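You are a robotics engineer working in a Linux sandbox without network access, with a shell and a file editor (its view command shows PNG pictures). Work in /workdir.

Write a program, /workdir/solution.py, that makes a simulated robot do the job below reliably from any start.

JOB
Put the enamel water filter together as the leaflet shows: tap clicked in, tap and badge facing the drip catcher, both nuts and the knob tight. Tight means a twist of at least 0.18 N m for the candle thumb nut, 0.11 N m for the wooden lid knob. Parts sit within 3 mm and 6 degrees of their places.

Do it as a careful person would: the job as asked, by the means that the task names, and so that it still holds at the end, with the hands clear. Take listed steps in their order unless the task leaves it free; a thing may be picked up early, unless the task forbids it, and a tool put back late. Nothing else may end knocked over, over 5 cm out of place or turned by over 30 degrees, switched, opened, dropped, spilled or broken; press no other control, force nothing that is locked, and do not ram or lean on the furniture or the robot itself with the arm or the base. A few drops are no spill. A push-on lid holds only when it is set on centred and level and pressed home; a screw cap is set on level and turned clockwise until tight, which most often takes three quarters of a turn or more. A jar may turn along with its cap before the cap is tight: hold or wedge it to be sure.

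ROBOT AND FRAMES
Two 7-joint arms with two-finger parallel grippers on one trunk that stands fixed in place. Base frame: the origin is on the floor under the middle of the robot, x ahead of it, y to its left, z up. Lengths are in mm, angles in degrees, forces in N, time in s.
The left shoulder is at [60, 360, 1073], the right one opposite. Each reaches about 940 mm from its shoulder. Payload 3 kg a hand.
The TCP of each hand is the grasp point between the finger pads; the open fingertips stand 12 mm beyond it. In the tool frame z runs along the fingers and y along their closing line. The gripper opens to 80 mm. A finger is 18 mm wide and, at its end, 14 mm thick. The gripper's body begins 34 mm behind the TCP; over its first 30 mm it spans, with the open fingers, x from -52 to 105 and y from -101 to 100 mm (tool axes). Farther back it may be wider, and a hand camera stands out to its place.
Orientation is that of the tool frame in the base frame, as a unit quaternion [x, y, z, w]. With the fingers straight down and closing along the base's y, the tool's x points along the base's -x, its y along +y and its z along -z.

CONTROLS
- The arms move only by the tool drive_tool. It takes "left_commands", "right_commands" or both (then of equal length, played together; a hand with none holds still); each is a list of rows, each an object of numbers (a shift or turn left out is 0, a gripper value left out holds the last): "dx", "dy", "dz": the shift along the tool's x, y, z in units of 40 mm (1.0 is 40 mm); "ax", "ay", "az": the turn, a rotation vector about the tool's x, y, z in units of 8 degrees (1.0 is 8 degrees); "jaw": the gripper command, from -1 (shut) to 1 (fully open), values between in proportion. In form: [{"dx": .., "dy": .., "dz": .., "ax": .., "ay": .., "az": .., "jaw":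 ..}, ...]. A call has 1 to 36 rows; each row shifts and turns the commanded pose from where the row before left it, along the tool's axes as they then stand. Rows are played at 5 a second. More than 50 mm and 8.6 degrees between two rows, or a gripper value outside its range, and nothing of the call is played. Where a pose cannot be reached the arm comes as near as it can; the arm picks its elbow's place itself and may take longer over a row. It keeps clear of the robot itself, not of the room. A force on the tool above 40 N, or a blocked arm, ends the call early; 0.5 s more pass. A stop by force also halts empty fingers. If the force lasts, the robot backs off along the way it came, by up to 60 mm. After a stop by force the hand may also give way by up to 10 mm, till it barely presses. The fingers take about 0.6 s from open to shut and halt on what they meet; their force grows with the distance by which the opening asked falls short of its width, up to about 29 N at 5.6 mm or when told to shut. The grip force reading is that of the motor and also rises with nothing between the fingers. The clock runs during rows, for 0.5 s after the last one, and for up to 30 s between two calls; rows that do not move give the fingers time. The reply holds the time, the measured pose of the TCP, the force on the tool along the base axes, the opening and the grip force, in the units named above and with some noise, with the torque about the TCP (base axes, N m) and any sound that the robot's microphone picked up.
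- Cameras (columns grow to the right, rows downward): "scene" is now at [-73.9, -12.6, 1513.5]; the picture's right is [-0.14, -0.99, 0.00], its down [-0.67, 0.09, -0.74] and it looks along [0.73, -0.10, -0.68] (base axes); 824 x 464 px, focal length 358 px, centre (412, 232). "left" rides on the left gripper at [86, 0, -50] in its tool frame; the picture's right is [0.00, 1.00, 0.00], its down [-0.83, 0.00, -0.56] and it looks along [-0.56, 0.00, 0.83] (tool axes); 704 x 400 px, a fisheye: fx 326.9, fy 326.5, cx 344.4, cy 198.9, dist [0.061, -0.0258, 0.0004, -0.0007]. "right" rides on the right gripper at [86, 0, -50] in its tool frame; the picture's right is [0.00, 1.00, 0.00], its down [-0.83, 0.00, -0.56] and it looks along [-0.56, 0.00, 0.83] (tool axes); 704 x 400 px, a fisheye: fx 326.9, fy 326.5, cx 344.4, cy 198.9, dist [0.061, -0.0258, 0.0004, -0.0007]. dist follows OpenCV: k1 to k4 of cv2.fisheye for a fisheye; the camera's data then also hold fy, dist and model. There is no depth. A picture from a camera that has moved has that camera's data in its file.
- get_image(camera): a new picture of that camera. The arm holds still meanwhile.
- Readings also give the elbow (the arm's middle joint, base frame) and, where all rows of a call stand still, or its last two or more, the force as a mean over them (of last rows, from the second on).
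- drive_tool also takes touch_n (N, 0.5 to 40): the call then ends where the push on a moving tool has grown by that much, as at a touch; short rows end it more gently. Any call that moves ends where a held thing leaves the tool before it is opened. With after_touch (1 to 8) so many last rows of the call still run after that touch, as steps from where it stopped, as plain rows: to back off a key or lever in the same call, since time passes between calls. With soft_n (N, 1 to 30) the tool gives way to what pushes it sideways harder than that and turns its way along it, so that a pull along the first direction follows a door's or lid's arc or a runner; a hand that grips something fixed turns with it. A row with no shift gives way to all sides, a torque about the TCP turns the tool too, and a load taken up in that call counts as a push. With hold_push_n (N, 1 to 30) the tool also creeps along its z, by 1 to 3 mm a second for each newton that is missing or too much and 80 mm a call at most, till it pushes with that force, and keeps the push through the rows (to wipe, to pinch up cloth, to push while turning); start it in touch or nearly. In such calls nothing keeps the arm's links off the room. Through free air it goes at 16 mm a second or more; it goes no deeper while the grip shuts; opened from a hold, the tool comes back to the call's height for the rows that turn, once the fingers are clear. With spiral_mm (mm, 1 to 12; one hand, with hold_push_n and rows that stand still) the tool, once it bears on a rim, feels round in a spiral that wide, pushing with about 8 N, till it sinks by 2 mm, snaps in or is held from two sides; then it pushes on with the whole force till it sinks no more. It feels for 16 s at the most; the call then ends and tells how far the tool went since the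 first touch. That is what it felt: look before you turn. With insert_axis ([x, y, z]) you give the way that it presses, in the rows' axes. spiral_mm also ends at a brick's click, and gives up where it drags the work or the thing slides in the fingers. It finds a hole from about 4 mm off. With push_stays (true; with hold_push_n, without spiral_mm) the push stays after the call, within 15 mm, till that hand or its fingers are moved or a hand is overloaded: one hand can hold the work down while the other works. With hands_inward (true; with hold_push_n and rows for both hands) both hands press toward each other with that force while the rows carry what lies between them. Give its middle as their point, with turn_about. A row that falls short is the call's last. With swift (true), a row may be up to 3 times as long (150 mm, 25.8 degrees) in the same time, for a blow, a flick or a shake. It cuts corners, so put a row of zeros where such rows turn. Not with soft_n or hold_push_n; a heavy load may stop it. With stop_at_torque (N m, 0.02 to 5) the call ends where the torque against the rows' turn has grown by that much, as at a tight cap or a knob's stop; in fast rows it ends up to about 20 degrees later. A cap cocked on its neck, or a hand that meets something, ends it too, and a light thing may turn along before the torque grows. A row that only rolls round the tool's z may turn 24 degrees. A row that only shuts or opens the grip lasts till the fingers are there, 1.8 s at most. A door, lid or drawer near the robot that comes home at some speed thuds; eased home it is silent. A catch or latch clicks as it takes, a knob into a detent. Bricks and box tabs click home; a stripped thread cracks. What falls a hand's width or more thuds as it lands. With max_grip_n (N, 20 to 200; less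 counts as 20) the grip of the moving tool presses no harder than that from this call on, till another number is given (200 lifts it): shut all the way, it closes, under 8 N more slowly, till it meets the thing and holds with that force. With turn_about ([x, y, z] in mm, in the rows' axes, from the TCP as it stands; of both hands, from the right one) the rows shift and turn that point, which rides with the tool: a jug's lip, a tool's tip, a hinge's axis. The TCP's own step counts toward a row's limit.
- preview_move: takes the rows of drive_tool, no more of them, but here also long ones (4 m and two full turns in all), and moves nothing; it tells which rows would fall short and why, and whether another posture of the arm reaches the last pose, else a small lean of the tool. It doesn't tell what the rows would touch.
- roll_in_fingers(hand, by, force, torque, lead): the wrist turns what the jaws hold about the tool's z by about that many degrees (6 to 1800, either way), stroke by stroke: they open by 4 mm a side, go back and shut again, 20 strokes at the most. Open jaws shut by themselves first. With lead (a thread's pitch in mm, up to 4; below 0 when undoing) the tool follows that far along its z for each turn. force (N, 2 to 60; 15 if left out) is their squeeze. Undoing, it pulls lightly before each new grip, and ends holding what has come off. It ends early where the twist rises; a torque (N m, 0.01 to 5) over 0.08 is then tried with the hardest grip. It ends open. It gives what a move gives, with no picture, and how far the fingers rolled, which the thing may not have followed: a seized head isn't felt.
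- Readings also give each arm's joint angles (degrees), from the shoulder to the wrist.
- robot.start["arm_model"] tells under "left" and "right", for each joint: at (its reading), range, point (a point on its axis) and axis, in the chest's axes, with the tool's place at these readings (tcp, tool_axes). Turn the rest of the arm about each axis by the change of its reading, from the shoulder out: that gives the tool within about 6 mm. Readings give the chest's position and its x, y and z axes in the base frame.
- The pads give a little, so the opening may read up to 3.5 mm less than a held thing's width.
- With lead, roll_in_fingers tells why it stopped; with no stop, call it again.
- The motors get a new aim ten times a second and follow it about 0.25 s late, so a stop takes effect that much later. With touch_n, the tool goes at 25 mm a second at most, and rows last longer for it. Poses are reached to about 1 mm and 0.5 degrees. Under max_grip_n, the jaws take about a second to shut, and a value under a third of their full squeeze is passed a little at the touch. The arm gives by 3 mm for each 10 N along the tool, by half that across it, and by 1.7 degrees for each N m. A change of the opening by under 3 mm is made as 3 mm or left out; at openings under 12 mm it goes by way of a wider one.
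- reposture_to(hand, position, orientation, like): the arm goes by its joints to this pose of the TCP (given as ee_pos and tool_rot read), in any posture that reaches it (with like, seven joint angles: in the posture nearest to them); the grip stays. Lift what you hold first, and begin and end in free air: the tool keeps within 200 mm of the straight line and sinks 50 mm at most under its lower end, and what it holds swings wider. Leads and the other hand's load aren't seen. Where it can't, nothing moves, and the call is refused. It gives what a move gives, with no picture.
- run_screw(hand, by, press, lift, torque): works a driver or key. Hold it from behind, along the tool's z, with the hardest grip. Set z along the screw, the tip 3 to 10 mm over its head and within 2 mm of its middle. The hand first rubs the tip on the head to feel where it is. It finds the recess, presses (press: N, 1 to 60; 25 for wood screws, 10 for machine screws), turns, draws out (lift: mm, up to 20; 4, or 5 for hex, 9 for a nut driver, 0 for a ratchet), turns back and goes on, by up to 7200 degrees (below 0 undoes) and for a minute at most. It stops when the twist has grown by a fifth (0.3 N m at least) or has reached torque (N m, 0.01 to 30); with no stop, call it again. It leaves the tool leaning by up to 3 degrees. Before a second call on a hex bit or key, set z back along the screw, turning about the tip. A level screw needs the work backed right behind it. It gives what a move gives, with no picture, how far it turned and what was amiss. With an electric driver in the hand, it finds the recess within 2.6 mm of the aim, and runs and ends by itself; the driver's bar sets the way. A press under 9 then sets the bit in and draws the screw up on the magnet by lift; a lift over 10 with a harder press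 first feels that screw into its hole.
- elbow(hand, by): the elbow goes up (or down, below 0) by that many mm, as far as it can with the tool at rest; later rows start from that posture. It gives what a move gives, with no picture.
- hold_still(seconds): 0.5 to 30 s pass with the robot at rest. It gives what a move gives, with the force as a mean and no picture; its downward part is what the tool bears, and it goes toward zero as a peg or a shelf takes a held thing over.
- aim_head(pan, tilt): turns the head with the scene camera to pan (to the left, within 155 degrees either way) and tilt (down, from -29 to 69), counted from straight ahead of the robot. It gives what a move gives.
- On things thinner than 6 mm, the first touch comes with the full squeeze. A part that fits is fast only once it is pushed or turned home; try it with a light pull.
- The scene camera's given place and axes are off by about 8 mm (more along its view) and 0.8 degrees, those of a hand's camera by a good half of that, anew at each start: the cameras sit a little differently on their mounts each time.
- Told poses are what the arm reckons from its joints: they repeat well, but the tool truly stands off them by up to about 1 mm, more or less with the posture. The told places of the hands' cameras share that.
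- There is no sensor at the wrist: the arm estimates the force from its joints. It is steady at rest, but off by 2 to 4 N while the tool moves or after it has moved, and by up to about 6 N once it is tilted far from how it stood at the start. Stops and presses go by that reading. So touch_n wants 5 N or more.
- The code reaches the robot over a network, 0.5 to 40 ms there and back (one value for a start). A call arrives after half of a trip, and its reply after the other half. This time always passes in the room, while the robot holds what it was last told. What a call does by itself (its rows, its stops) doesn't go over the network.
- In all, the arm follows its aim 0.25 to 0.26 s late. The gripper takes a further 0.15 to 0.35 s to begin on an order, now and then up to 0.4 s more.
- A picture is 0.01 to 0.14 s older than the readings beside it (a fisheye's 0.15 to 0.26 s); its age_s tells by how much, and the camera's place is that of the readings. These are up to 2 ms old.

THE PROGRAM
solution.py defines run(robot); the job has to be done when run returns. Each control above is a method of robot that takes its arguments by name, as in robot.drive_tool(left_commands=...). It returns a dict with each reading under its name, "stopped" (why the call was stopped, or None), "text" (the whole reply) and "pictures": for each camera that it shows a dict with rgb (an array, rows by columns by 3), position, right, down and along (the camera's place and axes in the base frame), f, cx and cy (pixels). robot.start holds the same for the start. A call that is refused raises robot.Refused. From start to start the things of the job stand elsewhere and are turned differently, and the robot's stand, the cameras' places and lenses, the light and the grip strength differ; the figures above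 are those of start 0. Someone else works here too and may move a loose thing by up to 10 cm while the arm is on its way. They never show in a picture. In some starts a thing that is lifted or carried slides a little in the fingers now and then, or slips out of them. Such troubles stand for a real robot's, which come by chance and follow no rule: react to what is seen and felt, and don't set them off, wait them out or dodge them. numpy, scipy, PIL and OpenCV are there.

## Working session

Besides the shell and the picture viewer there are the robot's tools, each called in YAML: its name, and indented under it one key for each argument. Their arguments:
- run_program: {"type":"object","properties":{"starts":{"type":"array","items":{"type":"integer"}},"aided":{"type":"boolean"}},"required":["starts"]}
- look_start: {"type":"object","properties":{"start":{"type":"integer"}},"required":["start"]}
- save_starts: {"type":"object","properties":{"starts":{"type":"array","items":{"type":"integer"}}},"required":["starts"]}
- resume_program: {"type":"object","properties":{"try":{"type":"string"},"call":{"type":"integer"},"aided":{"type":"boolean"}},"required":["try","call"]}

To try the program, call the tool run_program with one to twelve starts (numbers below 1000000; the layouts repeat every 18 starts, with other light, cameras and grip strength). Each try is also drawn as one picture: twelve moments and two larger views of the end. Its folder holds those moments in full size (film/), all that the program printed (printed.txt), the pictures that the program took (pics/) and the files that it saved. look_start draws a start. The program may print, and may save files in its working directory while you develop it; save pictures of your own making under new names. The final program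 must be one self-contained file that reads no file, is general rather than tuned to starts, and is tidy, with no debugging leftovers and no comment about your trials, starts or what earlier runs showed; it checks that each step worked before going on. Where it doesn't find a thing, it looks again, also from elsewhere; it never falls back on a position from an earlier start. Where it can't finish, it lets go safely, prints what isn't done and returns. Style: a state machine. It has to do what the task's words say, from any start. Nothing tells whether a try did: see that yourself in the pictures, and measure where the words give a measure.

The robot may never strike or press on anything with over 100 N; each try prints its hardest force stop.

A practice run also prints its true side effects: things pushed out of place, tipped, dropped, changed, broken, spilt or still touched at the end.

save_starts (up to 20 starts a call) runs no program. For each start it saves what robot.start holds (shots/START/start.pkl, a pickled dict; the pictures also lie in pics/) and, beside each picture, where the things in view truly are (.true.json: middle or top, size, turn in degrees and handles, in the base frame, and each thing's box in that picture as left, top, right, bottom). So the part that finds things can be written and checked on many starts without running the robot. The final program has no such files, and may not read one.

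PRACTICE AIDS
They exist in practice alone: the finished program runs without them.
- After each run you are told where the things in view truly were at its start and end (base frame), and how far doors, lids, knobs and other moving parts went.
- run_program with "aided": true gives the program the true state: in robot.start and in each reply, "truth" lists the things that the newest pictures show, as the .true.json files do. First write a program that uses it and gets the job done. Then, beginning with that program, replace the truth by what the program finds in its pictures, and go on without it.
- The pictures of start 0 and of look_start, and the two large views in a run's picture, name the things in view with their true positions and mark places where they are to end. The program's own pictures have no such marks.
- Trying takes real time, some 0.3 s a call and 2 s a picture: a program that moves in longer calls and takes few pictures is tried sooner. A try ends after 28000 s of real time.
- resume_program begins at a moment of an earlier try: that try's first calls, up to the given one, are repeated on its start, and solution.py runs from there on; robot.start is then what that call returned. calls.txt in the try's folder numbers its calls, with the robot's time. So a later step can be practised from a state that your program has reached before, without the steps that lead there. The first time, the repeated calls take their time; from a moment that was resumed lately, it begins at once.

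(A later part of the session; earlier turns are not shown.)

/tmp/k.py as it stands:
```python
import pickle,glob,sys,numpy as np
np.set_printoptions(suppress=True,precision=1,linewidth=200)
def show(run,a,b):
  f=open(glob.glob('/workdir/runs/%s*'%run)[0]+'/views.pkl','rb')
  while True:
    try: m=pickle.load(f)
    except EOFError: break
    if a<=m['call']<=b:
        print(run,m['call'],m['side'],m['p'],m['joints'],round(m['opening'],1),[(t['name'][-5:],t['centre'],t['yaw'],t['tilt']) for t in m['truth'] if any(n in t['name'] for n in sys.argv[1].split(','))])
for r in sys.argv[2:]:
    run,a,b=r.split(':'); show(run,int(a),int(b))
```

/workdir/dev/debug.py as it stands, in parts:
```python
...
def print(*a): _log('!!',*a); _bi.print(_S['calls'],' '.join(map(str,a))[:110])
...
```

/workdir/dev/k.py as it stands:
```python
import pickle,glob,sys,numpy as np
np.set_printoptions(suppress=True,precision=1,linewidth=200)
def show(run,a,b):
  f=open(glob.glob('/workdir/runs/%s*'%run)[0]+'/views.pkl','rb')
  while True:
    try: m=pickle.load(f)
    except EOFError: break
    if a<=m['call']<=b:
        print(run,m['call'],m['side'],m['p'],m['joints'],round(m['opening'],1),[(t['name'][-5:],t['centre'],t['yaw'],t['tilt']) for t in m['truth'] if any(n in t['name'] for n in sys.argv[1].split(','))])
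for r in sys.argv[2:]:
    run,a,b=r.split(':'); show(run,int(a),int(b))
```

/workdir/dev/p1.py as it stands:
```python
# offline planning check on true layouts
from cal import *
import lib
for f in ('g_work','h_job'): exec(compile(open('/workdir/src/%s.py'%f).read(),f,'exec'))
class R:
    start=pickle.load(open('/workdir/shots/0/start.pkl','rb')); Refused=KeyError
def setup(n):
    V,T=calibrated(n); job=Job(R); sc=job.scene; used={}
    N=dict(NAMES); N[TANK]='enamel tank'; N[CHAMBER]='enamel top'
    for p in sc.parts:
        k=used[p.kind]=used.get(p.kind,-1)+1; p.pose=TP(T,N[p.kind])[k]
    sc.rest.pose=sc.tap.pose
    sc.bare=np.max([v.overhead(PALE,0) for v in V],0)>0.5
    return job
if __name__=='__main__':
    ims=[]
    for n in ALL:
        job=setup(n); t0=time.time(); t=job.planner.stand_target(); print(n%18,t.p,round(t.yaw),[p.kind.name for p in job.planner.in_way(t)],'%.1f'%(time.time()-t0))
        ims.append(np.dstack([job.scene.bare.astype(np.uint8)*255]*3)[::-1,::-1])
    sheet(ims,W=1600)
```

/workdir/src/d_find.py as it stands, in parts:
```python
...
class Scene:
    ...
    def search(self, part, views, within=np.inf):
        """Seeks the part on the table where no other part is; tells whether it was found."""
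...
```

```bash
cd /workdir; cat src/a_geom.py src/b_view.py
```

```text
"""Puts the enamel water filter together, in the order of its leaflet."""
import collections
import contextlib
import functools
import itertools

import cv2
import numpy as np
from scipy import ndimage
from scipy.spatial.transform import Rotation

X, Y, Z = np.eye(3)
TABLE = 730.0


class Setback(Exception):
    """A step did not work out; its text says what was seen or felt."""


# ---------------------------------------------------------------- geometry

def unit(v):
    v = np.asarray(v, float)
    return v / np.maximum(np.linalg.norm(v, axis=-1, keepdims=True), 1e-12)


def dot(a, b):
    return np.sum(a * b, axis=-1)


def turn(axis, degrees=1.0):
    return Rotation.from_rotvec(np.asarray(axis, float) * degrees, degrees=True).as_matrix()


def wrap(degrees):
    return (degrees + 180.0) % 360.0 - 180.0


def heading(degrees):
    a = np.radians(degrees)
    return np.stack([np.cos(a), np.sin(a), np.zeros_like(a)], axis=-1)


def azimuth(v):
    return np.degrees(np.arctan2(v[1], v[0]))


def flat(v):
    """Length of v's horizontal part."""
    return float(np.hypot(v[0], v[1]))


def at_height(p, z):
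    return np.array([p[0], p[1], z], float)


class Pose:
    """A rigid frame: place p and rotation R."""

    def __init__(self, p, R=None):
        self.p = np.array(p, float)
        self.R = np.eye(3) if R is None else np.array(R, float)

    @classmethod
    def level(cls, p, yaw=0.0):
        return cls(p, turn(Z, yaw))

    def __matmul__(self, other):
        return Pose(self(other.p), self.R @ other.R)

    def __call__(self, points):
        return np.asarray(points, float) @ self.R.T + self.p

    def inverse(self):
        return Pose(-self.R.T @ self.p, self.R.T)

    def shifted(self, shift):
        return Pose(self.p + shift, self.R)

    def nudged(self, step, frame=None):
        """Shifted by step[:3] and turned by step[3:] in a frame (by default a level one at p)."""
        frame = frame or Pose(self.p)
        return frame @ Pose(step[:3], turn(step[3:])) @ frame.inverse() @ self

    def distance_to(self, other):
        return float(np.linalg.norm(self.p - other.p))

    def angle_to(self, other):
        return np.degrees(Rotation.from_matrix(self.R.T @ other.R).magnitude())

    @property
    def yaw(self):
        return azimuth(self.R[:, 0])

    @property
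    def tilt(self):
        return np.degrees(np.arccos(np.clip(self.R[2, 2], -1, 1)))


# ---------------------------------------------------------------- pictures

CAMERA_ON_TOOL = np.array([86.0, 0.0, -50.0])
CELL = 3.0
GRID = np.stack(np.meshgrid(np.arange(470, 1050, CELL), np.arange(-780, 780, CELL), TABLE, indexing="ij"), -1)[:, :, 0]
DARK, LIGHT, RED, BLUE, TEAL, WOOD, PALE, ANY = range(8)
CHANNELS = np.array([[-.33, -.33, -.33], [.33, .33, .33], [1, -.5, -.5], [-.7, -.3, 1],
                     [-1, .6, .4], [1, 0, -1], [1, 0, 0], [0, 0, 0]], np.float32)
HUES = {RED: (2, 15, 0.45), WOOD: (25, 14, 0.3), BLUE: (225, 22, 0.35), TEAL: (178, 22, 0.18)}


class Lens:
    """What has been learnt about one hand camera: its mount and its colour cast."""

    def __init__(self):
        self.mount = np.zeros(6)
        self.gains = np.ones(3, np.float32)


class View:
    """One picture of a hand camera, with the tool's pose and opening at that moment."""

    def __init__(self, picture, lens, tool, opening):
        self.rgb = np.asarray(picture["rgb"], np.float32)
        self.lens, self.tool, self.opening = lens, tool, opening
        u, _, vt = np.linalg.svd(np.array([picture[k] for k in ("right", "down", "along")], float))
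        self.seat = Pose(CAMERA_ON_TOOL, tool.R.T @ (u @ vt).T)
        self.focal = np.array([picture["f"], picture.get("fy", picture["f"])], float)
        self.centre = np.array([picture["cx"], picture["cy"]], float)
        self.dist = np.array(picture["dist"], float)
        self.size = np.array(self.rgb.shape[1::-1])

    def masks(self):
        """How much each pixel looks like each colour, from 0 to 1; the fingers look like none."""
        hsv = cv2.cvtColor(cv2.GaussianBlur(self.rgb * self.lens.gains, (0, 0), 0.8), cv2.COLOR_RGB2HSV)
        hue, saturation, value = cv2.split(hsv)
        masks = {colour: np.clip((width - np.abs(wrap(hue - middle))) / 4, 0, 1) * (value > 25)
                 * np.clip((saturation - least) / 0.1, 0, 1)
                 for colour, (middle, width, least) in HUES.items()}
        around = cv2.morphologyEx(value, cv2.MORPH_CLOSE, np.ones((25, 25), np.uint8))
        dark = np.clip((0.82 - value / (around + 1)) / 0.25, 0, 1) * (saturation < 0.45)
        masks[DARK] = cv2.morphologyEx(dark, cv2.MORPH_CLOSE, np.ones((7, 7), np.uint8))
        masks[PALE] = (cv2.blur(saturation, (5, 5)) < 0.085) & (value > 40)
        coarse = np.stack(np.meshgrid(*[np.arange(1.5, side, 4) for side in self.size]), -1)
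        seen = cv2.resize(self.sees(self.pose.p + 500 * self.rays(coarse)).astype(np.uint8), self.size)
        return {colour: (mask * seen).astype(np.float32) for colour, mask in masks.items()}

    def overhead(self, colour, height):
        """A colour's mask as seen from straight above, on a level plane over the table."""
        return self.sample(self.masks[colour], self.project(GRID + Z * height))

    def balance(self):
        """Sets the lens's gains so that the table comes out grey."""
        patch = np.stack(np.meshgrid(np.arange(560, 950, 8), np.arange(-400, 600, 8), TABLE), -1)[:, :, 0]
        colours = self.sample(self.rgb, self.project(patch))[self.sees(patch)]
        table = np.median(colours[np.ptp(colours, axis=1) < 0.25 * colours.max(1)], 0)
        self.lens.gains = (table.mean() / table).astype(np.float32)

    @property
    def pose(self):
        return self.tool @ self.seat @ Pose(self.lens.mount[:3], turn(self.lens.mount[3:]))

    def _stretch(self, angle):
        k, a = self.dist, angle * angle
        return 1 + a * (k[0] + a * (k[1] + a * (k[2] + a * k[3])))

    def project(self, points):
        q = self.pose.inverse()(points)
        r = np.maximum(np.hypot(q[..., 0], q[..., 1]), 1e-9)
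        angle = np.minimum(np.arctan2(r, q[..., 2]), 1.5)
        return self.centre + self.focal * q[..., :2] * (angle * self._stretch(angle) / r)[..., None]

    def rays(self, pixels):
        xy = (np.asarray(pixels, float) - self.centre) / self.focal
        r = angle = np.linalg.norm(xy, axis=-1)
        for _ in range(8):
            angle = r / self._stretch(angle)
        local = np.concatenate([unit(xy) * np.sin(angle)[..., None], np.cos(angle)[..., None]], -1)
        return local @ self.pose.R.T

    def on_plane(self, pixels, z):
        rays, eye = self.rays(pixels), self.pose.p
        return eye + rays * ((z - eye[2]) / np.minimum(rays[..., 2], -1e-3))[..., None]

    def sample(self, image, pixels):
        grid = np.asarray(pixels, np.float32)
        rows = grid.reshape(-1, grid.shape[-2], 2)
        out = cv2.remap(image, rows, None, cv2.INTER_LINEAR, borderMode=cv2.BORDER_REPLICATE)
        return out.reshape(grid.shape[:-1] + image.shape[2:])

    def sees(self, points, screens=()):
        """Which points are in the picture, behind no finger and no cup (foot, radius, height)."""
        points = np.asarray(points, float)
        pixels, eye = self.project(points), self.pose.p
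        seen = np.all((pixels > 3) & (pixels < self.size - 4), -1)
        seen &= np.linalg.norm((pixels - self.centre) / self.focal, axis=-1) < 1.08
        to_tool = self.tool.inverse()
        start, span = to_tool(eye), (points - eye) @ self.tool.R
        span = np.where(np.abs(span) < 1e-9, 1e-9, span)
        half = self.opening / 2
        for side in (1, -1):
            for low, high in (([-10.5, half - 1.5, -9], [10.5, half + 17, 13.5]),
                              ([-13, half + 3, -36], [13, half + 30, -5]), ([-20, 0, -90], [20, 103, -33])):
                ends = (np.array([low, high]) * [1, side, 1] - start) / span[..., None, :]
                enter, leave = ends.min(-2).max(-1), ends.max(-2).min(-1)
                seen &= ~((enter < leave) & (enter < 1) & (leave > 0))
        span = points - eye
        rise = np.where(np.abs(span[..., 2]) < 1e-9, 1e-9, span[..., 2])
        for foot, radius, height in screens:
            off = eye - foot
            a, b = dot(span[..., :2], span[..., :2]) + 1e-9, span[..., :2] @ off[:2]
            root = b * b - a * (off[:2] @ off[:2] - radius ** 2)
            near, far = ((-b + s * np.sqrt(np.maximum(root, 0))) / a for s in (-1, 1))
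            floor = -off[2] / rise
            hidden = (near < floor) & (floor < far) & (0 < floor) & (floor < 0.99)
            for share in (near, far):
                hidden |= (np.abs(off[2] + share * rise - height / 2) < height / 2) & (0 < share) & (share < 0.99)
            seen &= ~(hidden & (root > 0))
        return seen


# ---------------------------------------------------------------- edge models

class Shape:
    """The edges of a part in its own frame.

    An outline lies between two faces and counts where just one of them shows. A mark
    lies on one face. The named colour channel is higher inside the edge than outside.
    cups (foot, radius, height) are the part's upright round walls, which hide what is behind them.
    """

    def __init__(self, *cups):
        self.rows, self.cups = np.zeros((0, 15)), cups

    def screens(self, pose):
        return [(pose(foot), radius, height) for foot, radius, height in self.cups]

    def _add(self, points, tangents, first, second, fillet, channel, outline):
        vectors = np.broadcast_arrays(points, unit(tangents), first, second)
        numbers = np.tile([fillet, channel, outline], (len(points), 1))
        self.rows = np.vstack([self.rows, np.hstack(vectors + (numbers,))])
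        return self

    @staticmethod
    def _circle(radius, z, count):
        out = heading(np.arange(count) * 360.0 / count)
        return out * radius + Z * z, np.cross(Z, out), out

    def rim(self, radius, z, up, channel, fillet=0.0, count=48):
        """Outline of a cylinder's upper (up=1) or lower (up=-1) end."""
        points, tangents, out = self._circle(radius - fillet, z - up * fillet, count)
        return self._add(points, tangents, up * Z, out, fillet, channel, True)

    def ring(self, radius, z, outward, channel, fillet=0.0, count=48):
        """A circle seen from above; its outside is outward (1) or inward (-1)."""
        points, tangents, out = self._circle(radius, z, count)
        return self._add(points, tangents, Z, outward * out, fillet, channel, False)

    @staticmethod
    def _line(a, b, step):
        a, b = np.array(a, float), np.array(b, float)
        count = max(2, round(np.linalg.norm(b - a) / step))
        return a + np.outer((np.arange(count) + 0.5) / count, b - a), b - a

    def rod(self, a, b, radius, channel, step=3.0):
        """Both flanks of a round bar."""
        points, tangent = self._line(a, b, step)
        for side in (1, -1):
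            self._add(points, side * tangent, 0 * Z, 0 * Z, radius, channel, False)
        return self

    def mark(self, a, b, face, outward, channel, step=3.0):
        return self._add(*self._line(a, b, step), face, outward, 0.0, channel, False)

    def loop(self, points, faces, channel):
        """A closed mark through points that run anticlockwise as seen from the faces' side."""
        tangents = np.roll(points, -1, 0) - np.roll(points, 1, 0)
        return self._add(points, tangents, faces, unit(np.cross(tangents, faces)), 0.0, channel, False)

    def box(self, low, high, channel, fillet=0.0, step=4.0, skip=()):
        """Outline of a box, without the edges of the faces in skip, given as (axis, side)."""
        ends = np.array([np.add(low, fillet), np.subtract(high, fillet)])
        for along, sides in itertools.product(range(3), itertools.product((0, 1), repeat=2)):
            faces = list(zip([k for k in range(3) if k != along], sides))
            if any(face in skip for face in faces):
                continue
            a, b = ends.copy()
            for axis, side in faces:
                a[axis] = b[axis] = ends[side, axis]
            normals = [np.eye(3)[axis] * (2 * side - 1) for axis, side in faces]
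            self._add(*self._line(a, b, step), *normals, fillet, channel, True)
        return self

    def join(self, other, pose=Pose([0, 0, 0])):
        rows = other.rows.copy()
        rows[:, :12] = (rows[:, :12].reshape(-1, 3) @ pose.R.T).reshape(-1, 12)
        rows[:, :3] += pose.p
        self.rows = np.vstack([self.rows, rows])
        return self

    def contour(self, eye):
        """Points, outward normals and channels of the edges as seen from eye (own frame)."""
        points, tangents, first, second = (self.rows[:, k:k + 3] for k in (0, 3, 6, 9))
        fillet, channel, outline = self.rows[:, 12], self.rows[:, 13], self.rows[:, 14] > 0
        sight = unit(eye - points)
        a, b = dot(first, sight), dot(second, sight)
        shown = np.where(outline, a * b < 0, (a > 0.12) | ~first.any(1))
        normals = unit(np.cross(tangents, sight))
        hint = np.where(outline[:, None], first + second, second)
        normals *= np.where(dot(normals, hint) < 0, -1, 1)[:, None]
        across = np.cross(tangents, normals)
        lean = fillet / np.maximum(np.abs(dot(across, eye - points)), fillet + 1e-6)
        across *= np.sign(dot(across, sight))[:, None]
        touch = normals * np.sqrt(1 - lean ** 2)[:, None] + across * lean[:, None]
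        points = points + touch * fillet[:, None]
        return points[shown], normals[shown], channel[shown].astype(int)


class Match:
    """The edges of a shape found in one view, each within reach pixels of its model point.

    Where the shape is nearer than the fingers, pixels count as they would at the fingers.
    """

    def __init__(self, shape, pose, view, reach, screens=()):
        points, normals, channel = shape.contour(pose.inverse()(view.pose.p))
        if pose is not view.tool:
            seen = view.sees(pose(points), [*screens, *shape.screens(pose)])
            points, normals, channel = points[seen], normals[seen], channel[seen]
        self.view, self.expected = view, len(points)
        self.points, self.pixels, self.normals = np.zeros((0, 3)), np.zeros((0, 2)), np.zeros((0, 2))
        if not self.expected:
            return
        pixels = view.project(pose(points))
        along = np.cross(normals @ pose.R.T, unit(pose(points) - view.pose.p))
        tangent = unit(view.project(pose(points) + 0.1 * along) - pixels)
        outward = tangent[:, ::-1] * [1, -1]
        outward *= np.sign(dot(outward, view.project(pose(points + 0.1 * normals)) - pixels))[:, None]
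        outward *= np.maximum(100 / np.linalg.norm(pose(points) - view.pose.p, axis=1), 1)[:, None]
        steps = np.arange(-reach - 2.0, reach + 2.1, 0.5)
        line = pixels[:, None] + steps[None, :, None] * outward[:, None]
        strips = [view.sample(view.rgb, line + s * tangent[:, None]) for s in (-1, 0, 1)]
        colours = np.mean(strips, 0) * view.lens.gains
        fall = -2 * ndimage.gaussian_filter1d(colours, 1.4, axis=1, order=1, mode="nearest")
        strength = np.where((channel == ANY)[:, None], np.linalg.norm(fall, axis=2) / 1.7,
                            dot(fall, CHANNELS[channel][:, None]))
        score = strength * np.exp(-0.5 * (steps / (reach + 1.0)) ** 2)
        peaks = (strength >= np.roll(strength, 1, 1)) & (strength >= np.roll(strength, -1, 1))
        score[~peaks | (np.abs(steps) > reach)] = 0
        best, each = np.clip(score.argmax(1), 1, len(steps) - 2), np.arange(len(points))
        before, peak, after = (strength[each, best + k] for k in (-1, 0, 1))
        offset = steps[best] + 0.25 * (before - after) / np.minimum(before - 2 * peak + after, -1e-6)
        found = (score.max(1) > 0) & (peak > 1.5 + 0.012 * colours.mean((1, 2)))
        self.points, self.normals = points[found], (outward / dot(outward, outward)[:, None])[found]
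        self.pixels = (pixels + offset[:, None] * outward)[found]

    def errors(self, pose):
        return dot(self.view.project(pose(self.points)) - self.pixels, self.normals)

    def slopes(self, pose, about):
        """How the errors change as the shape is nudged: shifted, and turned about a point."""
        points = pose(self.points)
        pixels = self.view.project(points[:, None] + 0.01 * np.vstack([np.zeros(3), np.eye(3)]))
        shift = dot(pixels[:, 1:] - pixels[:, :1], self.normals[:, None]) / 0.01
        return np.hstack([shift, np.radians(np.cross(points - about, shift))])


class Fit:
    """A fitted pose; support is the share of the expected edge points that lie on an edge."""

    def __init__(self, pose, matches):
        self.pose = pose
        self.expected = sum(m.expected for m in matches)
        self.hits = sum(int(np.sum(np.abs(m.errors(pose)) < 1.2)) for m in matches)
        self.support = self.hits / max(self.expected, 1)
        self.merit = self.hits - 0.5 * self.expected

    @property
    def good(self):
        return self.support > 0.6 and self.hits >= 12


def robust_step(slopes, errors, scale, values, spread):
    """One Gauss-Newton step that makes little of errors beyond scale."""
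    weighted = slopes / (1 + (errors / scale) ** 2)[:, None]
    prior = 1 / np.asarray(spread, float) ** 2
    return -np.linalg.solve(weighted.T @ slopes + np.diag(prior), weighted.T @ errors + prior * values)


SLIDE = (50, 50, 0, 0, 0, 0)
SLIDE_TURN = (50, 50, 0, 0, 0, 50)


def fit(shape, pose, views, spread=SLIDE, reaches=(10, 5, 2.5, 2), screens=(), frame=None):
    """Moves pose until the shape's edges lie on those of the views.

    spread tells how far each shift (mm) and turn (degrees) in frame is likely to go; 0 holds it.
    """
    frame = frame or Pose(pose.p)
    free, step, matches = np.flatnonzero(spread), np.zeros(6), []
    for reach in reaches:
        matches = [Match(shape, pose.nudged(step, frame), view, reach, screens) for view in views]
        if sum(len(m.points) for m in matches) < 6:
            break
        for scale in (reach, reach / 2, reach / 4):
            moved = pose.nudged(step, frame)
            slopes = np.vstack([m.slopes(moved, frame(step[:3])) for m in matches])
            slopes = (slopes.reshape(-1, 3) @ frame.R).reshape(-1, 6)[:, free]
            errors = np.concatenate([m.errors(moved) for m in matches])
            step[free] += robust_step(slopes, errors, scale, step[free], np.array(spread)[free])
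    return Fit(pose.nudged(step, frame), matches)
```

```bash
cd /workdir; ls runs | tail -8; d=$(ls -d runs/047_start49*); ls $d; sed -n '136,165p' $d/calls.txt | cut -c1-260; python3 dev/k.py tank,stand 047_start49:136:162; cat dev/debug.py
```

```text
045_start15
046_start10
047_start11
047_start43
047_start49
047_start50
047_start52
047_start53
calls.txt
film
film.png
log.txt
pics
printed.txt
solution.py
views.pkl
136 236.3 s get_image
137 238.5 s drive_tool
138 242.2 s drive_tool
139 244.7 s drive_tool
140 245.7 s hold_still
141 245.7 s get_image
142 246.8 s drive_tool
143 251.7 s drive_tool
144 252.7 s hold_still
145 252.7 s get_image
146 253.7 s drive_tool
147 254.6 s drive_tool
148 255.6 s drive_tool
149 256.5 s drive_tool
150 258.4 s drive_tool
151 259.9 s drive_tool
152 263.3 s drive_tool
153 264.3 s hold_still
154 264.3 s get_image
155 265.3 s drive_tool
156 266.2 s drive_tool
157 267.1 s drive_tool
158 268.1 s drive_tool
159 269.1 s hold_still
160 269.1 s get_image
161 270.1 s drive_tool
162 274.5 s drive_tool
047_start49 136 left [ 600.6  -96.2 1005.2] [33.6 32.   8.4 82.9 -4.7 65.6 58.6] 26.5 [('stand', [664.0, -67.0, 767.0], -89.0, 0), (' tank', [706.0, -67.0, 856.0], 115.0, 0)]
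047_start49 141 right [ 664.6 -139.7  955. ] [ 26.   23.5  -6.6 104.1   3.2  52.8  47.4] 29.8 [('stand', [664.0, -67.0, 767.0], -89.0, 0), (' tank', [706.0, -67.0, 856.0], 115.0, 0)]
047_start49 145 right [ 664.7 -140.5  896.1] [ 25.4  28.3  -6.  106.3   4.2  45.1  46.7] 29.8 [('stand', [664.0, -67.0, 767.0], -89.0, 0), (' tank', [706.0, -67.0, 856.0], 115.0, 0)]
047_start49 154 right [ 730.1 -146.7  918.5] [16.8 36.3  1.  88.8 -0.5 54.9  1.3] 3.0 [('stand', [664.0, -67.0, 767.0], -89.0, 0), (' tank', [708.0, -66.0, 856.0], 159.0, 0)]
047_start49 160 right [ 731.  -147.   918.3] [16.9 36.6  0.9 88.5 -0.8 54.9  1.1] 3.0 [('stand', [664.0, -67.0, 767.0], -89.0, 0), (' tank', [708.0, -67.0, 856.0], 160.0, 0)]


# ======== debugging aids (development only)
import time as _time
np.set_printoptions(suppress=True, precision=1, linewidth=200)
_NAMES={STAND:'oak filter stand',CATCHER:'drip catcher',TANK:'enamel tank',CHAMBER:'enamel top',TAP:'push-in tap',CANDLE:'filter candle',LID:'enamel lid',SEAL:'candle seal',NUT:'candle thumb nut',KNOB:'wooden lid knob'}
_S={'truth':[],'calls':0,'t':0,'pic':0}
class _Robot:
    def __init__(s,r): s.r=r; s.start=r.start; s.Refused=r.Refused
    def __getattr__(s,n):
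        def f(**k):
            _S['calls']+=1
            rep=getattr(s.r,n)(**k)
            if 'time' in rep: _S['t']=rep['time']
            if n=='get_image': _S['truth']=rep.get('truth',[]); _S['pic']=_S['calls']
            for l in rep['text'].splitlines():
                if l.startswith('heard'): _log('   ',l)
            if rep.get('stopped') and 'as much as was asked' not in rep['stopped'] and 'torque' not in rep['stopped']: _log('    STOP',rep['stopped'][:110])
            return rep
        return f
import builtins as _bi
def _log(*a):
    with open('log.txt','a') as f: _bi.print('%4d %4.0f'%(_S['calls'],_S['t']),*a,file=f)
def print(*a): _log('!!',*a); _bi.print(_S['calls'],' '.join(map(str,a))[:110])
def _true(kind,pose):
    c=[t for t in _S['truth'] if t['name'].startswith(_NAMES.get(kind,'??'))]
    if not c: return ''
    mid=pose(Z*(42 if kind is TAP else kind.height/2))
    t=min(c,key=lambda t:np.linalg.norm(mid-t['centre']))
    return 'err %s'%(mid-t['centre'])+('' if kind.round and not kind.mark else ' yaw %.1f'%wrap(pose.yaw-t['yaw']-90))+(' tilt %s'%t['tilt'] if t['tilt'] and kind is not TAP else '')
def _hand(p): y,l=hand_angles(p); return '%s yaw %.0f lean %.0f'%(p.p.round(),y,np.linalg.norm(l))
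def _wrap(cls,name,after=None,before=None):
    f=getattr(cls,name)
    def g(self,*a,**k):
        if before: before(self,*a,**k)
        r=f(self,*a,**k)
        if after: after(r,self,*a,**k)
        return r
    g.__name__=name; setattr(cls,name,g)
_last=[None]
for _n in 'take_stock place_stand place_catcher place_tank fit_tap place_chamber place_seals place_candles fit_nuts square_up place_lid fit_knob finish recover'.split():
    def _b(self,_n=_n):
        if _last[0]!=_n: _log('==',_n)
        _last[0]=_n
    _wrap(Job,_n,before=_b)
_quiet=[0]
_wrap(Scene,'notice',before=lambda *a:_quiet.__setitem__(0,1),after=lambda *a:_quiet.__setitem__(0,0))
_wrap(Scene,'take_stock',before=lambda *a:_quiet.__setitem__(0,1),after=lambda r,s,v:(_quiet.__setitem__(0,0),_log('  stock missing',[p.kind.name for p in r])))
_wrap(Scene,'sight',after=lambda r,s,part,views,*a,**k:_quiet[0] or _log('    see',part.kind.name,'%d/%d'%(r.hits,r.expected),r.pose.p,'tilt %.1f'%r.pose.tilt if r.pose.tilt>.05 else '',_true(part.kind,r.pose)))
_wrap(Scene,'search',after=lambda r,s,part,views,*a:len(views)>1 or _log('    search',part.kind.name,r,part.pose.p,_true(part.kind,part.pose)))
_wrap(Scene,'find_yaw',after=lambda r,s,part,views:_log('    yaw',part.kind.name,r,'%.1f'%part.pose.yaw,_true(part.kind,part.pose)))
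_wrap(Scene,'follow_turn',after=lambda r,s,pot,part,sh,views:_log('    turn',pot.kind.name,r,'%.1f'%pot.pose.yaw,(lambda f:'%d/%d'%(f.hits,f.expected))(fit(sh,part.pose,views,(1,1,1.5,0,0,0),(3,2),s.screens(part))),_true(pot.kind,pot.pose)))
_wrap(Job,'aim_tap',after=lambda r,s,arm:_log('   aim',r.p,'socket',(r@arm.hold@s.scene.tap.place.inverse()).p-s.scene.tank.pose.p,_true(TANK,s.scene.tank.pose),_true(TAP,arm.load.pose)))
_wrap(Planner,'transfer',after=lambda r,s,part,*a,**k:_log('  plan',part.kind.name,*(('%.1f'%r.cost,r.arm.side,_hand(part.pose@r.grip),'->',_hand(r.goal@r.grip)) if r else ('NONE',))))
_wrap(Planner,'stand_target',after=lambda r,s:_log('  target',r.p,round(r.yaw),[p.kind.name for p in s.in_way(r)]))
_wrap(Worker,'lower',after=lambda r,s,arm,*a:_log('   lowered to %.1f above'%r,arm.pose.p,'F',arm.force,'open',arm.opening))
def _held(r,s,arm,v):
    k=arm.load.kind; g=min(k.grips,key=lambda g:g.distance_to(arm.hold.inverse())+g.angle_to(arm.hold.inverse())); d=arm.hold@g; f=fit(k.held,arm.load.pose,[v],(.01,0,0,0,0,0),(2,),s.scene.screens(arm.load))
    _log('    hold',k.name,r,'%d/%d'%(f.hits,f.expected),d.p,Rotation.from_matrix(d.R).as_rotvec(degrees=True),_true(k,arm.load.pose))
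_wrap(Worker,'check_hold',after=_held)
_wrap(Job,'confirm',after=lambda r,s,part,*a:_log('   confirm',part.kind.name,r))
_wrap(Job,'push_home',after=lambda r,s,arm,*a:_log('   pushed',r,arm.pose.p,arm.force))
def _pots():
    return ' '.join('%s %d'%(t['name'][-4:],t['yaw']+90) for t in _S['truth'] if t['centre'][2]>800 and t['name'][:6]=='enamel' or t['centre'][2]>1000)
_wrap(Job,'stroke',after=lambda r,s,arm,part,d,P:(r>.12 and arm.look(),_log('   stroke %d P%d -> %d twist %.2f'%(d,P,s.turned[part],r),arm.pose.p[2],_pots() if r>.12 else '')))
_wrap(Arm,'press',after=lambda r,s,rows,*a,**k:len(rows)==5 and _log('   pressed',k,s.pose.p,s.force))
_wrap(Job,'square_up',after=lambda r,s:_log('   facing %.1f %.1f'%(s.facing(s.scene.tank),s.facing(s.scene.chamber)),_pots()))
import pickle as _pk
def _keep(r,s):
    with open('views.pkl','ab') as f: _pk.dump(dict(call=_S['calls'],side=s.side,p=s.pose.p,R=s.pose.R,opening=s.opening,joints=s.joints,mount=s.lens.mount,gains=s.lens.gains,truth=_S['truth']),f)
_wrap(Arm,'look',after=_keep)
def _restore(job):
    sc=job.scene; used={}; sc.calibrated=True
    for arm in job.arms:
        m,g=_SNAP['lens'][arm.side]; arm.lens.mount,arm.lens.gains=np.array(m),np.array(g,np.float32)
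        if arm.side==_SNAP['busy']: job.busy=arm
    def true(p):
        L=[v for n,v in _SNAP['T'].items() if n.startswith(_NAMES[p.kind])][0]; L=sorted(L,key=lambda t:t[0][2])
        k=used[p.kind]=used.get(p.kind,-1)+1; c,y=L[min(k,len(L)-1)]
        return Pose.level(np.array(c)-Z*(42 if p.kind is TAP else p.kind.height/2),y+90)
    names=dict(catcher=sc.catcher,tank=sc.tank,tap=sc.tap,chamber=sc.chamber,s0=sc.seals[0],s1=sc.seals[1],c0=sc.candles[0],c1=sc.candles[1],n0=sc.nuts[0],n1=sc.nuts[1],lid=sc.lid,knob=sc.knob)
    sc.stand.pose=true(sc.stand); job.target=sc.stand.pose; P=_SNAP['placed']
    if P and P[0].startswith('-'): P=list(names)[:list(names).index(P[0][1:])+1]
    for n,p in names.items():
        if n in P:
            p.set(Pose.level(at_height(true(p).p,p.goal.p[2]),[v for k,v in _SNAP['T'].items() if k.startswith(_NAMES[p.kind])][0][0][1]+90) if n in('tank','chamber','lid') else p.goal,True)
            if p.kind in (NUT,KNOB): job.tight.add(p)
        else: p.pose=true(p); p.pose=Pose(at_height(p.pose.p,TABLE),p.pose.R)
    c,y=_SNAP['T']['tap rest'][0]; sc.rest.pose=Pose.level(at_height(c,TABLE),y+90)@Pose([8,0,0])
    sc.bare=(GRID[...,0]>535)&(GRID[...,1]>-520)
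def run(robot):
    r=_Robot(robot)
    if '_SNAP' in globals(): r.start=robot.hold_still(seconds=0.5)
    job=Job(r)
    try:
        if '_SNAP' in globals():
            _restore(job); first=[job.take_stock]; job.take_stock=lambda:(job.__dict__.pop('take_stock'),job.place_stand)[1]
        experiment(job) if 'experiment' in globals() else job.run()
    finally: _log('end; cpu %.0f s'%_time.process_time())
```

```bash
cd /workdir/dev; cat show.py; python3 show.py 047_start49 141 145 154 160
```

```text
from lib import *
# show.py run call[:x0,y0,x1,y1] ... (picture turned so that the fingers are on top)
V=views(sys.argv[1]); ims=[]
for a in sys.argv[2:]:
    c,_,box=a.partition(':'); c=min(V.calls,key=lambda k:abs(k-int(c))); im=V[c].rgb.astype(np.uint8)[::-1,::-1]
    if box: x0,y0,x1,y1=map(int,box.split(',')); im=im[y0:y1,x0:x1]; s=min(700/im.shape[1],500/im.shape[0])
    else: s=1
    im=cv2.resize(im,None,fx=s,fy=s,interpolation=cv2.INTER_CUBIC); cv2.putText(im,str(c),(4,16),0,.6,(255,255,0),2); ims.append(im)
sheet(ims,W=1420)
```

View /workdir/pics/o.png

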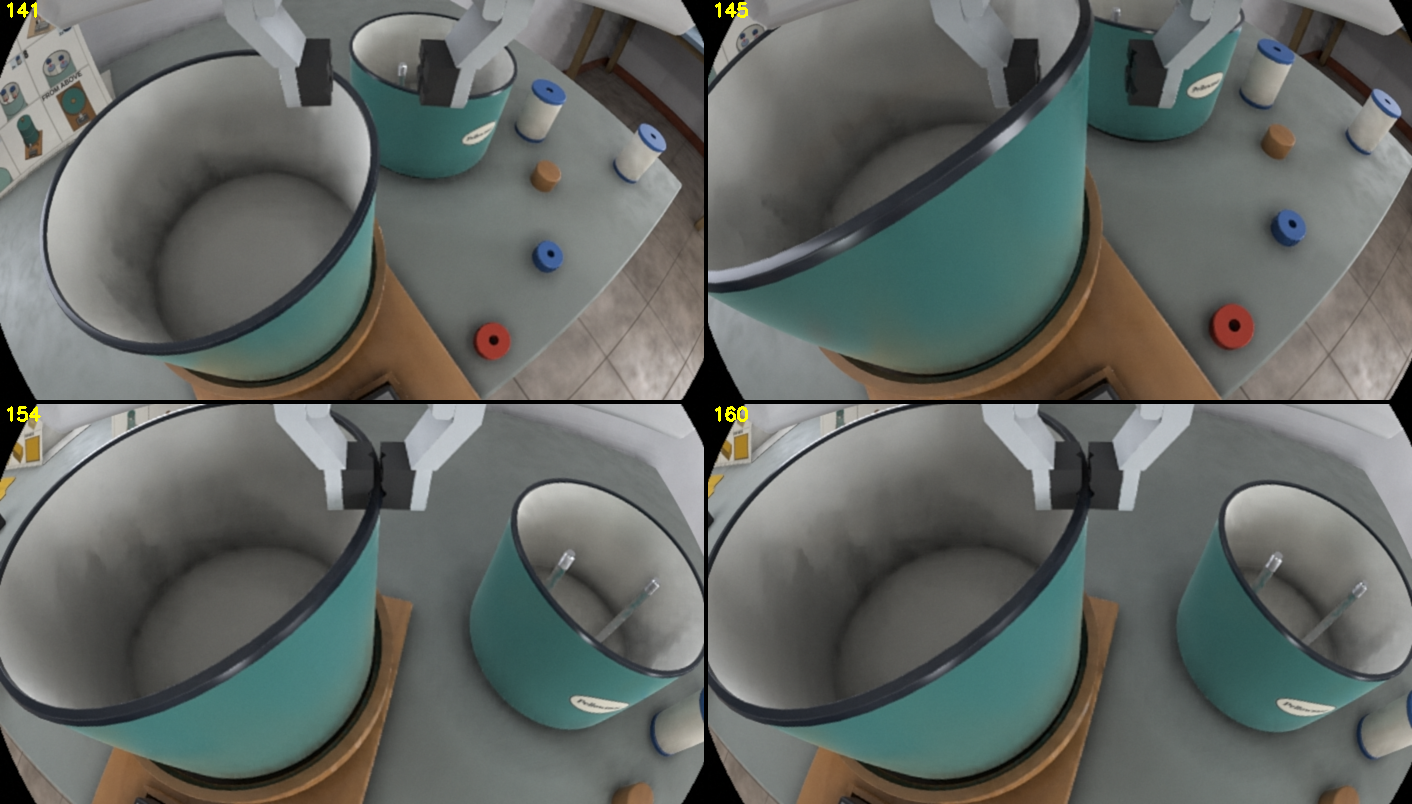

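```bash
cd /workdir; for d in runs/04[2457]_*; do echo "# $d"; grep -E '!!|STOP|thud|heard' $d/log.txt | grep -v snap | cut -c1-170; python3 - $d <<'E'
import sys,re
for l in open(sys.argv[1]+'/log.txt'):
    m=re.search(r'hold (.*) (True|False) (\d+)/(\d+) \[(.*?)\] \[(.*?)\](.*)',l)
    if m:
        p=list(map(float,m[5].split())); r=list(map(float,m[6].split()))
        if abs(p[2])>3.5 or max(map(abs,r))>5 or m[2]=='False' or int(m[3])<0.5*int(m[4]): print(l.rstrip()[:150])
E
done
```

```text
# runs/042_start0
 863 1379 !! fit_nuts: the thumb nut does not get tight
1037 1615 !! fit_nuts: the filter candle is not where it was seen last
1097 1703 !! fit_nuts: the filter candle is not where it was seen last
1157 1793 !! fit_nuts: the filter candle is not where it was seen last
1211 1876 !! fit_nuts: the filter candle is not where it was seen last
1223 1901 !! Not done: lid, lid knob, thumb nut
 125  220     hold tank True 35/73 [ 0.3 -0.7 -0.6] [ 1.6 -0.3 -1.4] err [-1.1 -0.3  0.5] yaw -5.7 tilt 1
# runs/042_start1
 118  206 !! place_catcher: the stand is not where it was seen last
 780 1248 !! fit_nuts: the filter candle is not where it was seen last
 839 1332 !! fit_nuts: the filter candle is not where it was seen last
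 908 1437     STOP stopped in row 5 (right hand): it sank and bears again, or is held from two sides; the commanded pose is now t
1280 2075 !! The water filter is put together.
 287  474     hold top chamber True 54/63 [ 1.   0.  -1.9] [-6.1  0.1 -0.7] err [-0.1 -0.3  2.6] yaw -0.4 tilt 6
 293  479     hold top chamber True 75/83 [ 1.4 -0.5 -1.4] [-7.2  0.1 -1. ] err [ 0.1 -0.2  1.8] yaw 0.7 tilt 1
 299  484     hold top chamber True 78/91 [ 1.8 -0.4 -1.4] [-7.5  0.1 -1.5] err [-0.2 -0.1  1.9] yaw 0.7
 305  488     hold top chamber True 70/89 [ 1.7 -0.4 -1.8] [-7.6  0.  -1.1] err [-0.4 -0.1  2.6] yaw 1.0
# runs/042_start2
 209  352 !! fit_tap: the second hand cannot hold the tank
 262  448 !! fit_tap: the second hand cannot hold the tank
 318  546 !! fit_tap: the second hand cannot hold the tank
1130 1919 !! The water filter is put together.
 824 1393     hold thumb nut True 17/46 [ 0.2  0.  -0.8] [0.1 0.3 0. ] err [ 0.4 -0.4  1.1]
# runs/042_start4
 973 1636 !! The water filter is put together.
# runs/042_start5
 670 1180     STOP stopped in row 5 (right hand): it sank and bears again, or is held from two sides; the commanded pose is now t
 978 1700 !! The water filter is put together.
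 259  439     hold top chamber True 51/82 [-0.8  0.4  5. ] [-1.1 -0.6  1.2] err [-0.5 -0.   0.4] yaw 0.6 tilt 1
 265  445     hold top chamber True 56/83 [0.7 0.3 5.4] [-1.  -0.4  0.2] err [-0.5 -0.3 -0.3] yaw 1.4
 268  447     hold top chamber True 57/82 [0.1 0.3 5.3] [-1.  -0.5  0.5] err [-0.7 -0.6  0.2] yaw 1.6
# runs/042_start6
 160  276 !! fit_tap: the second hand cannot hold the tank
 216  376 !! fit_tap: the second hand cannot hold the tank
 549  800 !! fit_tap: the tap does not click in
 645  949 !! take_stock: cannot find the stand
 733 1080 !! take_stock: cannot find the stand
 819 1208 !! take_stock: cannot find the stand
 905 1336 !! take_stock: cannot find the stand
1277 1829 !! fit_tap: the tap does not click in
1295 1861 !! recover: the tap is not where it was seen last
1381 1996 !! take_stock: cannot find the stand, tap
1383 2009 !! Not done: top chamber, lid, filter candle, filter candle, lid knob, thumb nut, thumb nut, candle seal, candle seal, tap
# runs/044_start0
  84  161     STOP stopped in row 5 (left hand): the held thing left the tool; the commanded pose is now the measured one
  84  161 !! place_catcher: the drip catcher is no longer in the fingers
# runs/044_start10
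  88  172 !! place_catcher: no hand can take the drip catcher to its place
 116  212 !! place_catcher: no hand can take the drip catcher to its place
 144  255 !! place_catcher: no hand can take the drip catcher to its place
 173  299 !! place_catcher: no hand can take the drip catcher to its place
 202  344 !! place_catcher: no hand can take the drip catcher to its place
 204  354 !! Not done: tank, top chamber, lid, filter candle, filter candle, lid knob, thumb nut, thumb nut, candle seal, candle seal, drip catcher, tap
# runs/044_start6
# runs/044_start7
# runs/044_start8
# runs/044_start9
# runs/045_start10
1124 1906 !! The water filter is put together.
 755 1284     hold thumb nut True 9/43 [ 1.  -0.2 -0.7] [-0.4 -0.2  0.1] err [0.1 1.3 0.2] tilt 6
# runs/045_start11
  87  142 !! take_stock: cannot find the top chamber, tap
 173  277 !! take_stock: cannot find the top chamber, tap
 259  411 !! take_stock: cannot find the top chamber, tap
 345  544 !! take_stock: cannot find the top chamber, tap
 433  680 !! take_stock: cannot find the top chamber, tap
 434  688 !! Not done: tank, top chamber, lid, filter candle, filter candle, lid knob, thumb nut, thumb nut, candle seal, candle seal, drip catcher, tap
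# runs/045_start12
1127 1848 !! square_up: the tap and the badge do not show
1171 1900 !! The water filter is put together.
 733 1201     hold thumb nut True 17/46 [ 0.2 -0.1 -0.2] [-0.1  0.2  0.3] err [-0.7  0.4  0.3]
# runs/045_start15
1250 2073 !! square_up: the tap and the badge do not show
1289 2119 !! The water filter is put together.
 214  370     hold tank True 70/91 [-0.4  0.  -0.3] [-5.8 -0.  -1. ] err [-0.6 -0.4  0.7] yaw -6.5 tilt 1
 331  550     hold top chamber True 0/20 [-0.4  0.   0.8] [-0.4 -0.3 -0.4] err [ 0.7 -3.7  6.3] yaw -0.1 tilt 5
 337  555     hold top chamber True 0/20 [-0.4  0.   0.8] [-0.4 -0.3 -0.4] err [ 1.  -3.3  6.6] yaw -0.2 tilt 4
 832 1380     hold thumb nut True 17/46 [ 0.6 -0.  -0.7] [-0.3  0.   0. ] err [-0.5 -0.5  0.8]
1086 1805     hold lid knob True 4/37 [ 0.3 -0.  -0.2] [-0.1 -0.2  0. ] err [ 0.1 -1.2 -0.2] tilt 1
# runs/047_start11
  71  139 !! place_stand: the candle seal has met something on its way down
  73  143     STOP stopped in row 3 (left hand): the held thing left the tool; the commanded pose is now the measured one
  73  143 !! recover: the candle seal is no longer in the fingers
 161  284     STOP stopped in row 4 (left hand): the held thing left the tool; the commanded pose is now the measured one
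 161  284 !! place_tank: the tank is no longer in the fingers
1079 1786 !! The water filter is put together.
 678 1138     hold thumb nut True 22/46 [ 0.2  0.1 -0.3] [-0.  -0.3  0. ] err [-0.1 -0.4  0.1]
# runs/047_start43
 501  824     STOP stopped in row 5 (left hand): it sank and bears again, or is held from two sides; the commanded pose is now th
1176 1917 !! The water filter is put together.
 500  820     hold thumb nut True 20/46 [ 0.7 -0.1 -0.7] [-0.1 -0.1  0.3] err [-0.5  0.9  1.2] tilt 1
 763 1237     hold thumb nut False 9/42 [-0.4  0.  -0.8] [-0.1 -0.   0. ] err [0.2 1.  0.6] tilt 4
 766 1254     hold thumb nut True 17/42 [-0.4  0.  -0.8] [-0.1 -0.   0. ] err [0.4 1.  0.5] tilt 1
1001 1642     hold lid True 39/46 [0.3 0.  6.1] [ 0.2 -0.7 -0.3] err [ 0.7 -0.1  0.7] tilt 1
1007 1646     hold lid True 48/51 [0.3 0.2 6.2] [ 0.2 -0.6 -0.3] err [0.6 0.2 0.5] tilt 1
1013 1651     hold lid True 45/49 [0.3 0.1 6.1] [ 0.3 -0.7 -0.3] err [-0.3 -0.5  0.7]
# runs/047_start49
 160  269 !! place_tank: the tank has shifted in the fingers
 161  270 !! recover: there is no free spot for the tank
 161  270 !! recover: there is no free spot for the tank
 161  270 !! recover: there is no free spot for the tank
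 161  270 !! recover: there is no free spot for the tank
 161  270 !! recover: there is no free spot for the tank
 162  274 !! Not done: tank, top chamber, lid, filter candle, filter candle, lid knob, thumb nut, thumb nut, candle seal, candle seal, tap
 154  264     hold tank True 13/83 [-0.5  0.  -0. ] [-0.  -0.1 -0. ] err [-1.2 -0.2 22.9] yaw 112.6
 160  269     hold tank False 16/83 [-0.5  0.  -0. ] [-0.  -0.1 -0. ] err [-0.7  0.1 22.2] yaw 111.9
# runs/047_start50
1044 1703 !! The water filter is put together.
  95  174     hold tank True 62/88 [ 2.5 -0.4  6.7] [ 0.9 -1.   1. ] err [-0.5  0.1  0.8] yaw -4.9 tilt 1
  98  176     hold tank True 60/85 [ 0.  -0.3  6.6] [ 0.7 -1.1 -0.7] err [ 0.7 -0.   1. ] yaw -2.7
 104  181     hold tank True 61/88 [-0.5  0.   7.3] [ 0.5 -0.6 -1.3] err [0.8 0.8 1.1] yaw -2.0
 110  186     hold tank True 64/85 [0.5 0.  6.9] [ 0.6 -0.9 -0.6] err [1.  0.8 1. ] yaw -3.2 tilt 1
 645 1046     hold thumb nut True 22/46 [-0.4 -0.1 -0.8] [-0.2  0.1  0.2] err [0.2 0.6 0.9]
# runs/047_start52
1062 1784 !! The water filter is put together.
# runs/047_start53
1056 1738 !! The water filter is put together.
```

```bash
cd /workdir; awk '$1>=55 && $1<=80' runs/047_start11/log.txt | cut -c1-200; awk '$1>=150 && $1<=163' runs/047_start11/log.txt | cut -c1-200
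```

```text
  56  112     see candle seal 60/60 [589.9   2.6 730.1]  err [-0.1 -0.4  0.1]
  60  119     see candle seal 60/60 [590.1   2.9 730.1]  err [ 0.1 -0.1  0.1]
  69  134     hold candle seal True 33/39 [-0.5 -0.1 -0.2] [-0.1 -0.   0.2] err [0.7 0.2 0.1]
  71  139    lowered to 6.6 above [613.3 480.  749.9] F [0.5 0.5 0.6] open 27.2
  71  139 !! place_stand: the candle seal has met something on its way down
  71  139 == recover
  73  143     STOP stopped in row 3 (left hand): the held thing left the tool; the commanded pose is now the measured one
  73  143 !! recover: the candle seal is no longer in the fingers
  73  143 == take_stock
 150  269     see tank 86/92 [844.2 238.7 730.3]  err [ 0.2 -0.3  0.3] yaw -0.7
 154  276     see tank 51/66 [843.9 238.8 730.8]  err [-0.1 -0.2  0.8] yaw -0.7
 161  284     STOP stopped in row 4 (left hand): the held thing left the tool; the commanded pose is now the measured one
 161  284 !! place_tank: the tank is no longer in the fingers
 161  284 == recover
 161  284 == take_stock
```

```bash
cd /workdir/dev; cat lib.py; cat dry.py
```

```text
import glob,json,os,sys,pickle
for f in sorted(glob.glob('/workdir/src/[a-f]_*.py')): exec(compile(open(f).read(),f,'exec'))
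from PIL import Image
CAMR=np.array([[0,1,0],[-0.8274,0,-0.5616],[-0.5616,0,0.8274]]).T
def loadview(p,lens,opening=80,tool=None):
    c=json.load(open(p.replace('.png','.json'))); c['rgb']=np.array(Image.open(p).convert('RGB'))
    if tool is None:
        u,_,vt=np.linalg.svd(np.array([c[k] for k in ("right","down","along")])); R=(u@vt).T@CAMR.T; tool=Pose(c['position']-R@[86,0,-50],R)
    v=View(c,lens,tool,opening); v.name=p
    return v
def draw(v,items,sc=3,crop=True,pad=25,screens=()):
    im=cv2.resize(v.rgb.astype(np.uint8),None,fx=sc,fy=sc,interpolation=cv2.INTER_CUBIC); allp=[]
    for shape,pose in items:
        pts,_,_=shape.contour(pose.inverse()(v.pose.p)); pts=pose(pts); pts=pts[v.sees(pts,screens)]
        if not len(pts): continue
        px=v.project(pts); allp.append(px)
        for p in px: cv2.circle(im,tuple(np.round(((p+.5)*sc-.5)*16).astype(int)),18,(255,255,0),-1,cv2.LINE_AA,4)
    if crop and allp:
        a=np.vstack(allp); lo=np.maximum(a.min(0)-pad,0).astype(int)*sc; hi=(a.max(0)+pad).astype(int)*sc
        im=im[lo[1]:hi[1],lo[0]:hi[0]]
    return im[::-1,::-1]
def sheet(ims,out='/workdir/pics/o.png',W=2000):
    x=y=h=0;pos=[]
    for c in ims:
        if x+c.shape[1]>W and x: x=0;y+=h+4;h=0
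        pos.append((x,y));x+=c.shape[1]+4;h=max(h,c.shape[0])
    S=np.zeros((y+h,max(p[0]+c.shape[1] for p,c in zip(pos,ims)),3),np.uint8)
    for p,c in zip(pos,ims):S[p[1]:p[1]+c.shape[0],p[0]:p[0]+c.shape[1]]=c
    Image.fromarray(S).save(out)
np.set_printoptions(suppress=True,precision=2,linewidth=170)
def views(run):
    """{call: View} of a debug run"""
    d=glob.glob('/workdir/runs/%s*'%run)[0]; out={}; M=[]
    with open(d+'/views.pkl','rb') as f:
        while True:
            try: M.append(pickle.load(f))
            except EOFError: break
    P=[p for p in sorted(glob.glob(d+'/pics/*.png'),key=lambda p:int(os.path.basename(p).split('_')[0])) if '/000_' not in p and 'scene' not in p]
    assert len(P)==len(M),(len(P),len(M))
    class L(dict):
        def __missing__(s,c):
            k=[m['call'] for m in M].index(c); m=M[k]; lens=Lens(); lens.mount,lens.gains=m['mount'],m['gains']
            v=loadview(P[k],lens,m['opening'],Pose(m['p'],m['R'])); v.side=m['side']; v.truth=m['truth']; s[c]=v; return v
    out=L(); out.calls=[m['call'] for m in M]; return out
def tpose(v,name,kind,k=0):
    t=[t for t in v.truth if t['name'].startswith(name)][k]
    return Pose.level(np.array(t['centre'])-Z*(42 if kind is TAP else kind.height/2),t['yaw']+90)
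# offline dry run of the planning with ideal motion and sight; optional random mover
from p1 import *
import random,time,traceback
class FakeFit:
    good=True; support=1; hits=expected=50; merit=25
    def __init__(s,p): s.pose=p
_P=sys.modules['p1'].Planner; _old=_P.route
def _route(s,arm,t):
    r=_old(s,arm,t)
    if not r: sys.modules['p1'].print('NOROUTE',arm.side,arm.aim.p.round(),np.round(hand_angles(arm.aim)[0]),hand_angles(arm.aim)[1].round(),'->',t.p.round(),np.round(hand_angles(t)[0]),hand_angles(t)[1].round(),arm.load and arm.load.kind.name)
    return r
_P.route=_route
def dry(n,seed,verbose=False):
    job=setup(n); sc=job.scene; rng=np.random.default_rng(seed*100+n); log=[]
    victims=set() if seed==0 else set(rng.choice([p for p in sc.parts if p.kind is not TAP],3,replace=False))
    for arm in job.arms:
        def move(*t,arm=arm,**k): arm.aim=arm.pose=t[-1]; arm.stopped=None; return True
        def jaws(o,arm=arm): arm.opening=66 if o==80 and arm.way_out else max(o,4)
        arm.move=move; arm.jaws=jaws; arm.grips=lambda k:True; arm.rest=arm.unwind=lambda:None; arm.look=lambda:None
        arm.press=lambda *a,**k:True; arm.aim=arm.pose=arm.home
    job.busy=job.arms[0]
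    sc.notice=lambda *a:None; sc.follow=sc.find_yaw=sc.follow_turn=lambda *a:True; sc.sight=lambda p,*a,**k:FakeFit(p.pose)
    sc.take_stock=lambda v:[]; job.survey=lambda s:[]
    job.check_hold=lambda *a:True; job.screw_down=lambda *a:None
    def lower(arm,t,b): job.go(arm,t); return 0
    job.lower=lower; job.push_home=lambda arm,t,a:(job.go(arm,t),True)[1]; job.aim_tap=lambda arm:sc.tap.goal@arm.hold.inverse()
    job.engage=lambda arm,part,place:job.go(arm,part.base.pose@place@arm.hold.inverse())
    def seals():
        for s in sc.seals:
            if not s.placed: job.thread_on(s,(83,91,97))
        return job.place_candles
    seals.__name__='place_seals'; job.place_seals=seals
    def locate(part,arm):
        if part in victims and not part.placed and part.source is None and not (part is sc.stand and job.target and part.pose.distance_to(job.target)<12):
            victims.discard(part)
            for _ in range(200):
                p=Pose.level(part.pose.p+heading(rng.uniform(0,360))*rng.uniform(30,100),part.pose.yaw+rng.uniform(-15,15))
                c=p(part.kind.cloud)
                if c[:,0].min()>530 and c[:,0].max()<990 and abs(c[:,1]).max()<640 and all(o.gap(part.kind,p)>8 for o in sc.known(part)):
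                    log.append('mover %s %s->%s'%(part.kind.name,part.pose.p[:2].round(),p.p[:2].round())); part.pose=p; break
    job.locate=locate
    old=job.relay
    def relay(part,*a):
        r=old(part,*a); log.append('relay %s %s'%(part.kind.name,part.pose.p[:2].round() if r else 'FAILED')); return r
    job.relay=relay
    sys.modules['p1'].print=lambda *a:log.append(' '.join(map(str,a)))
    t0=time.time()
    try: job.run()
    except Exception: log.append(traceback.format_exc())
    del sys.modules['p1'].print
    ok=log[-1].startswith('The water')
    print(n%18,seed,'OK ' if ok else 'BAD',sc.stand.pose.p[1].round(),'%.0fs'%(time.time()-t0),'; '.join(log[:-1] if ok else log)[:600],flush=True)
    return job
if __name__=='__main__':
    seeds=[int(s) for s in sys.argv[1].split(',')]; L=[n for n in ALL if len(sys.argv)<3 or str(n%18) in sys.argv[2].split(',')]
    for seed in seeds:
        for n in L: dry(n,seed)
```

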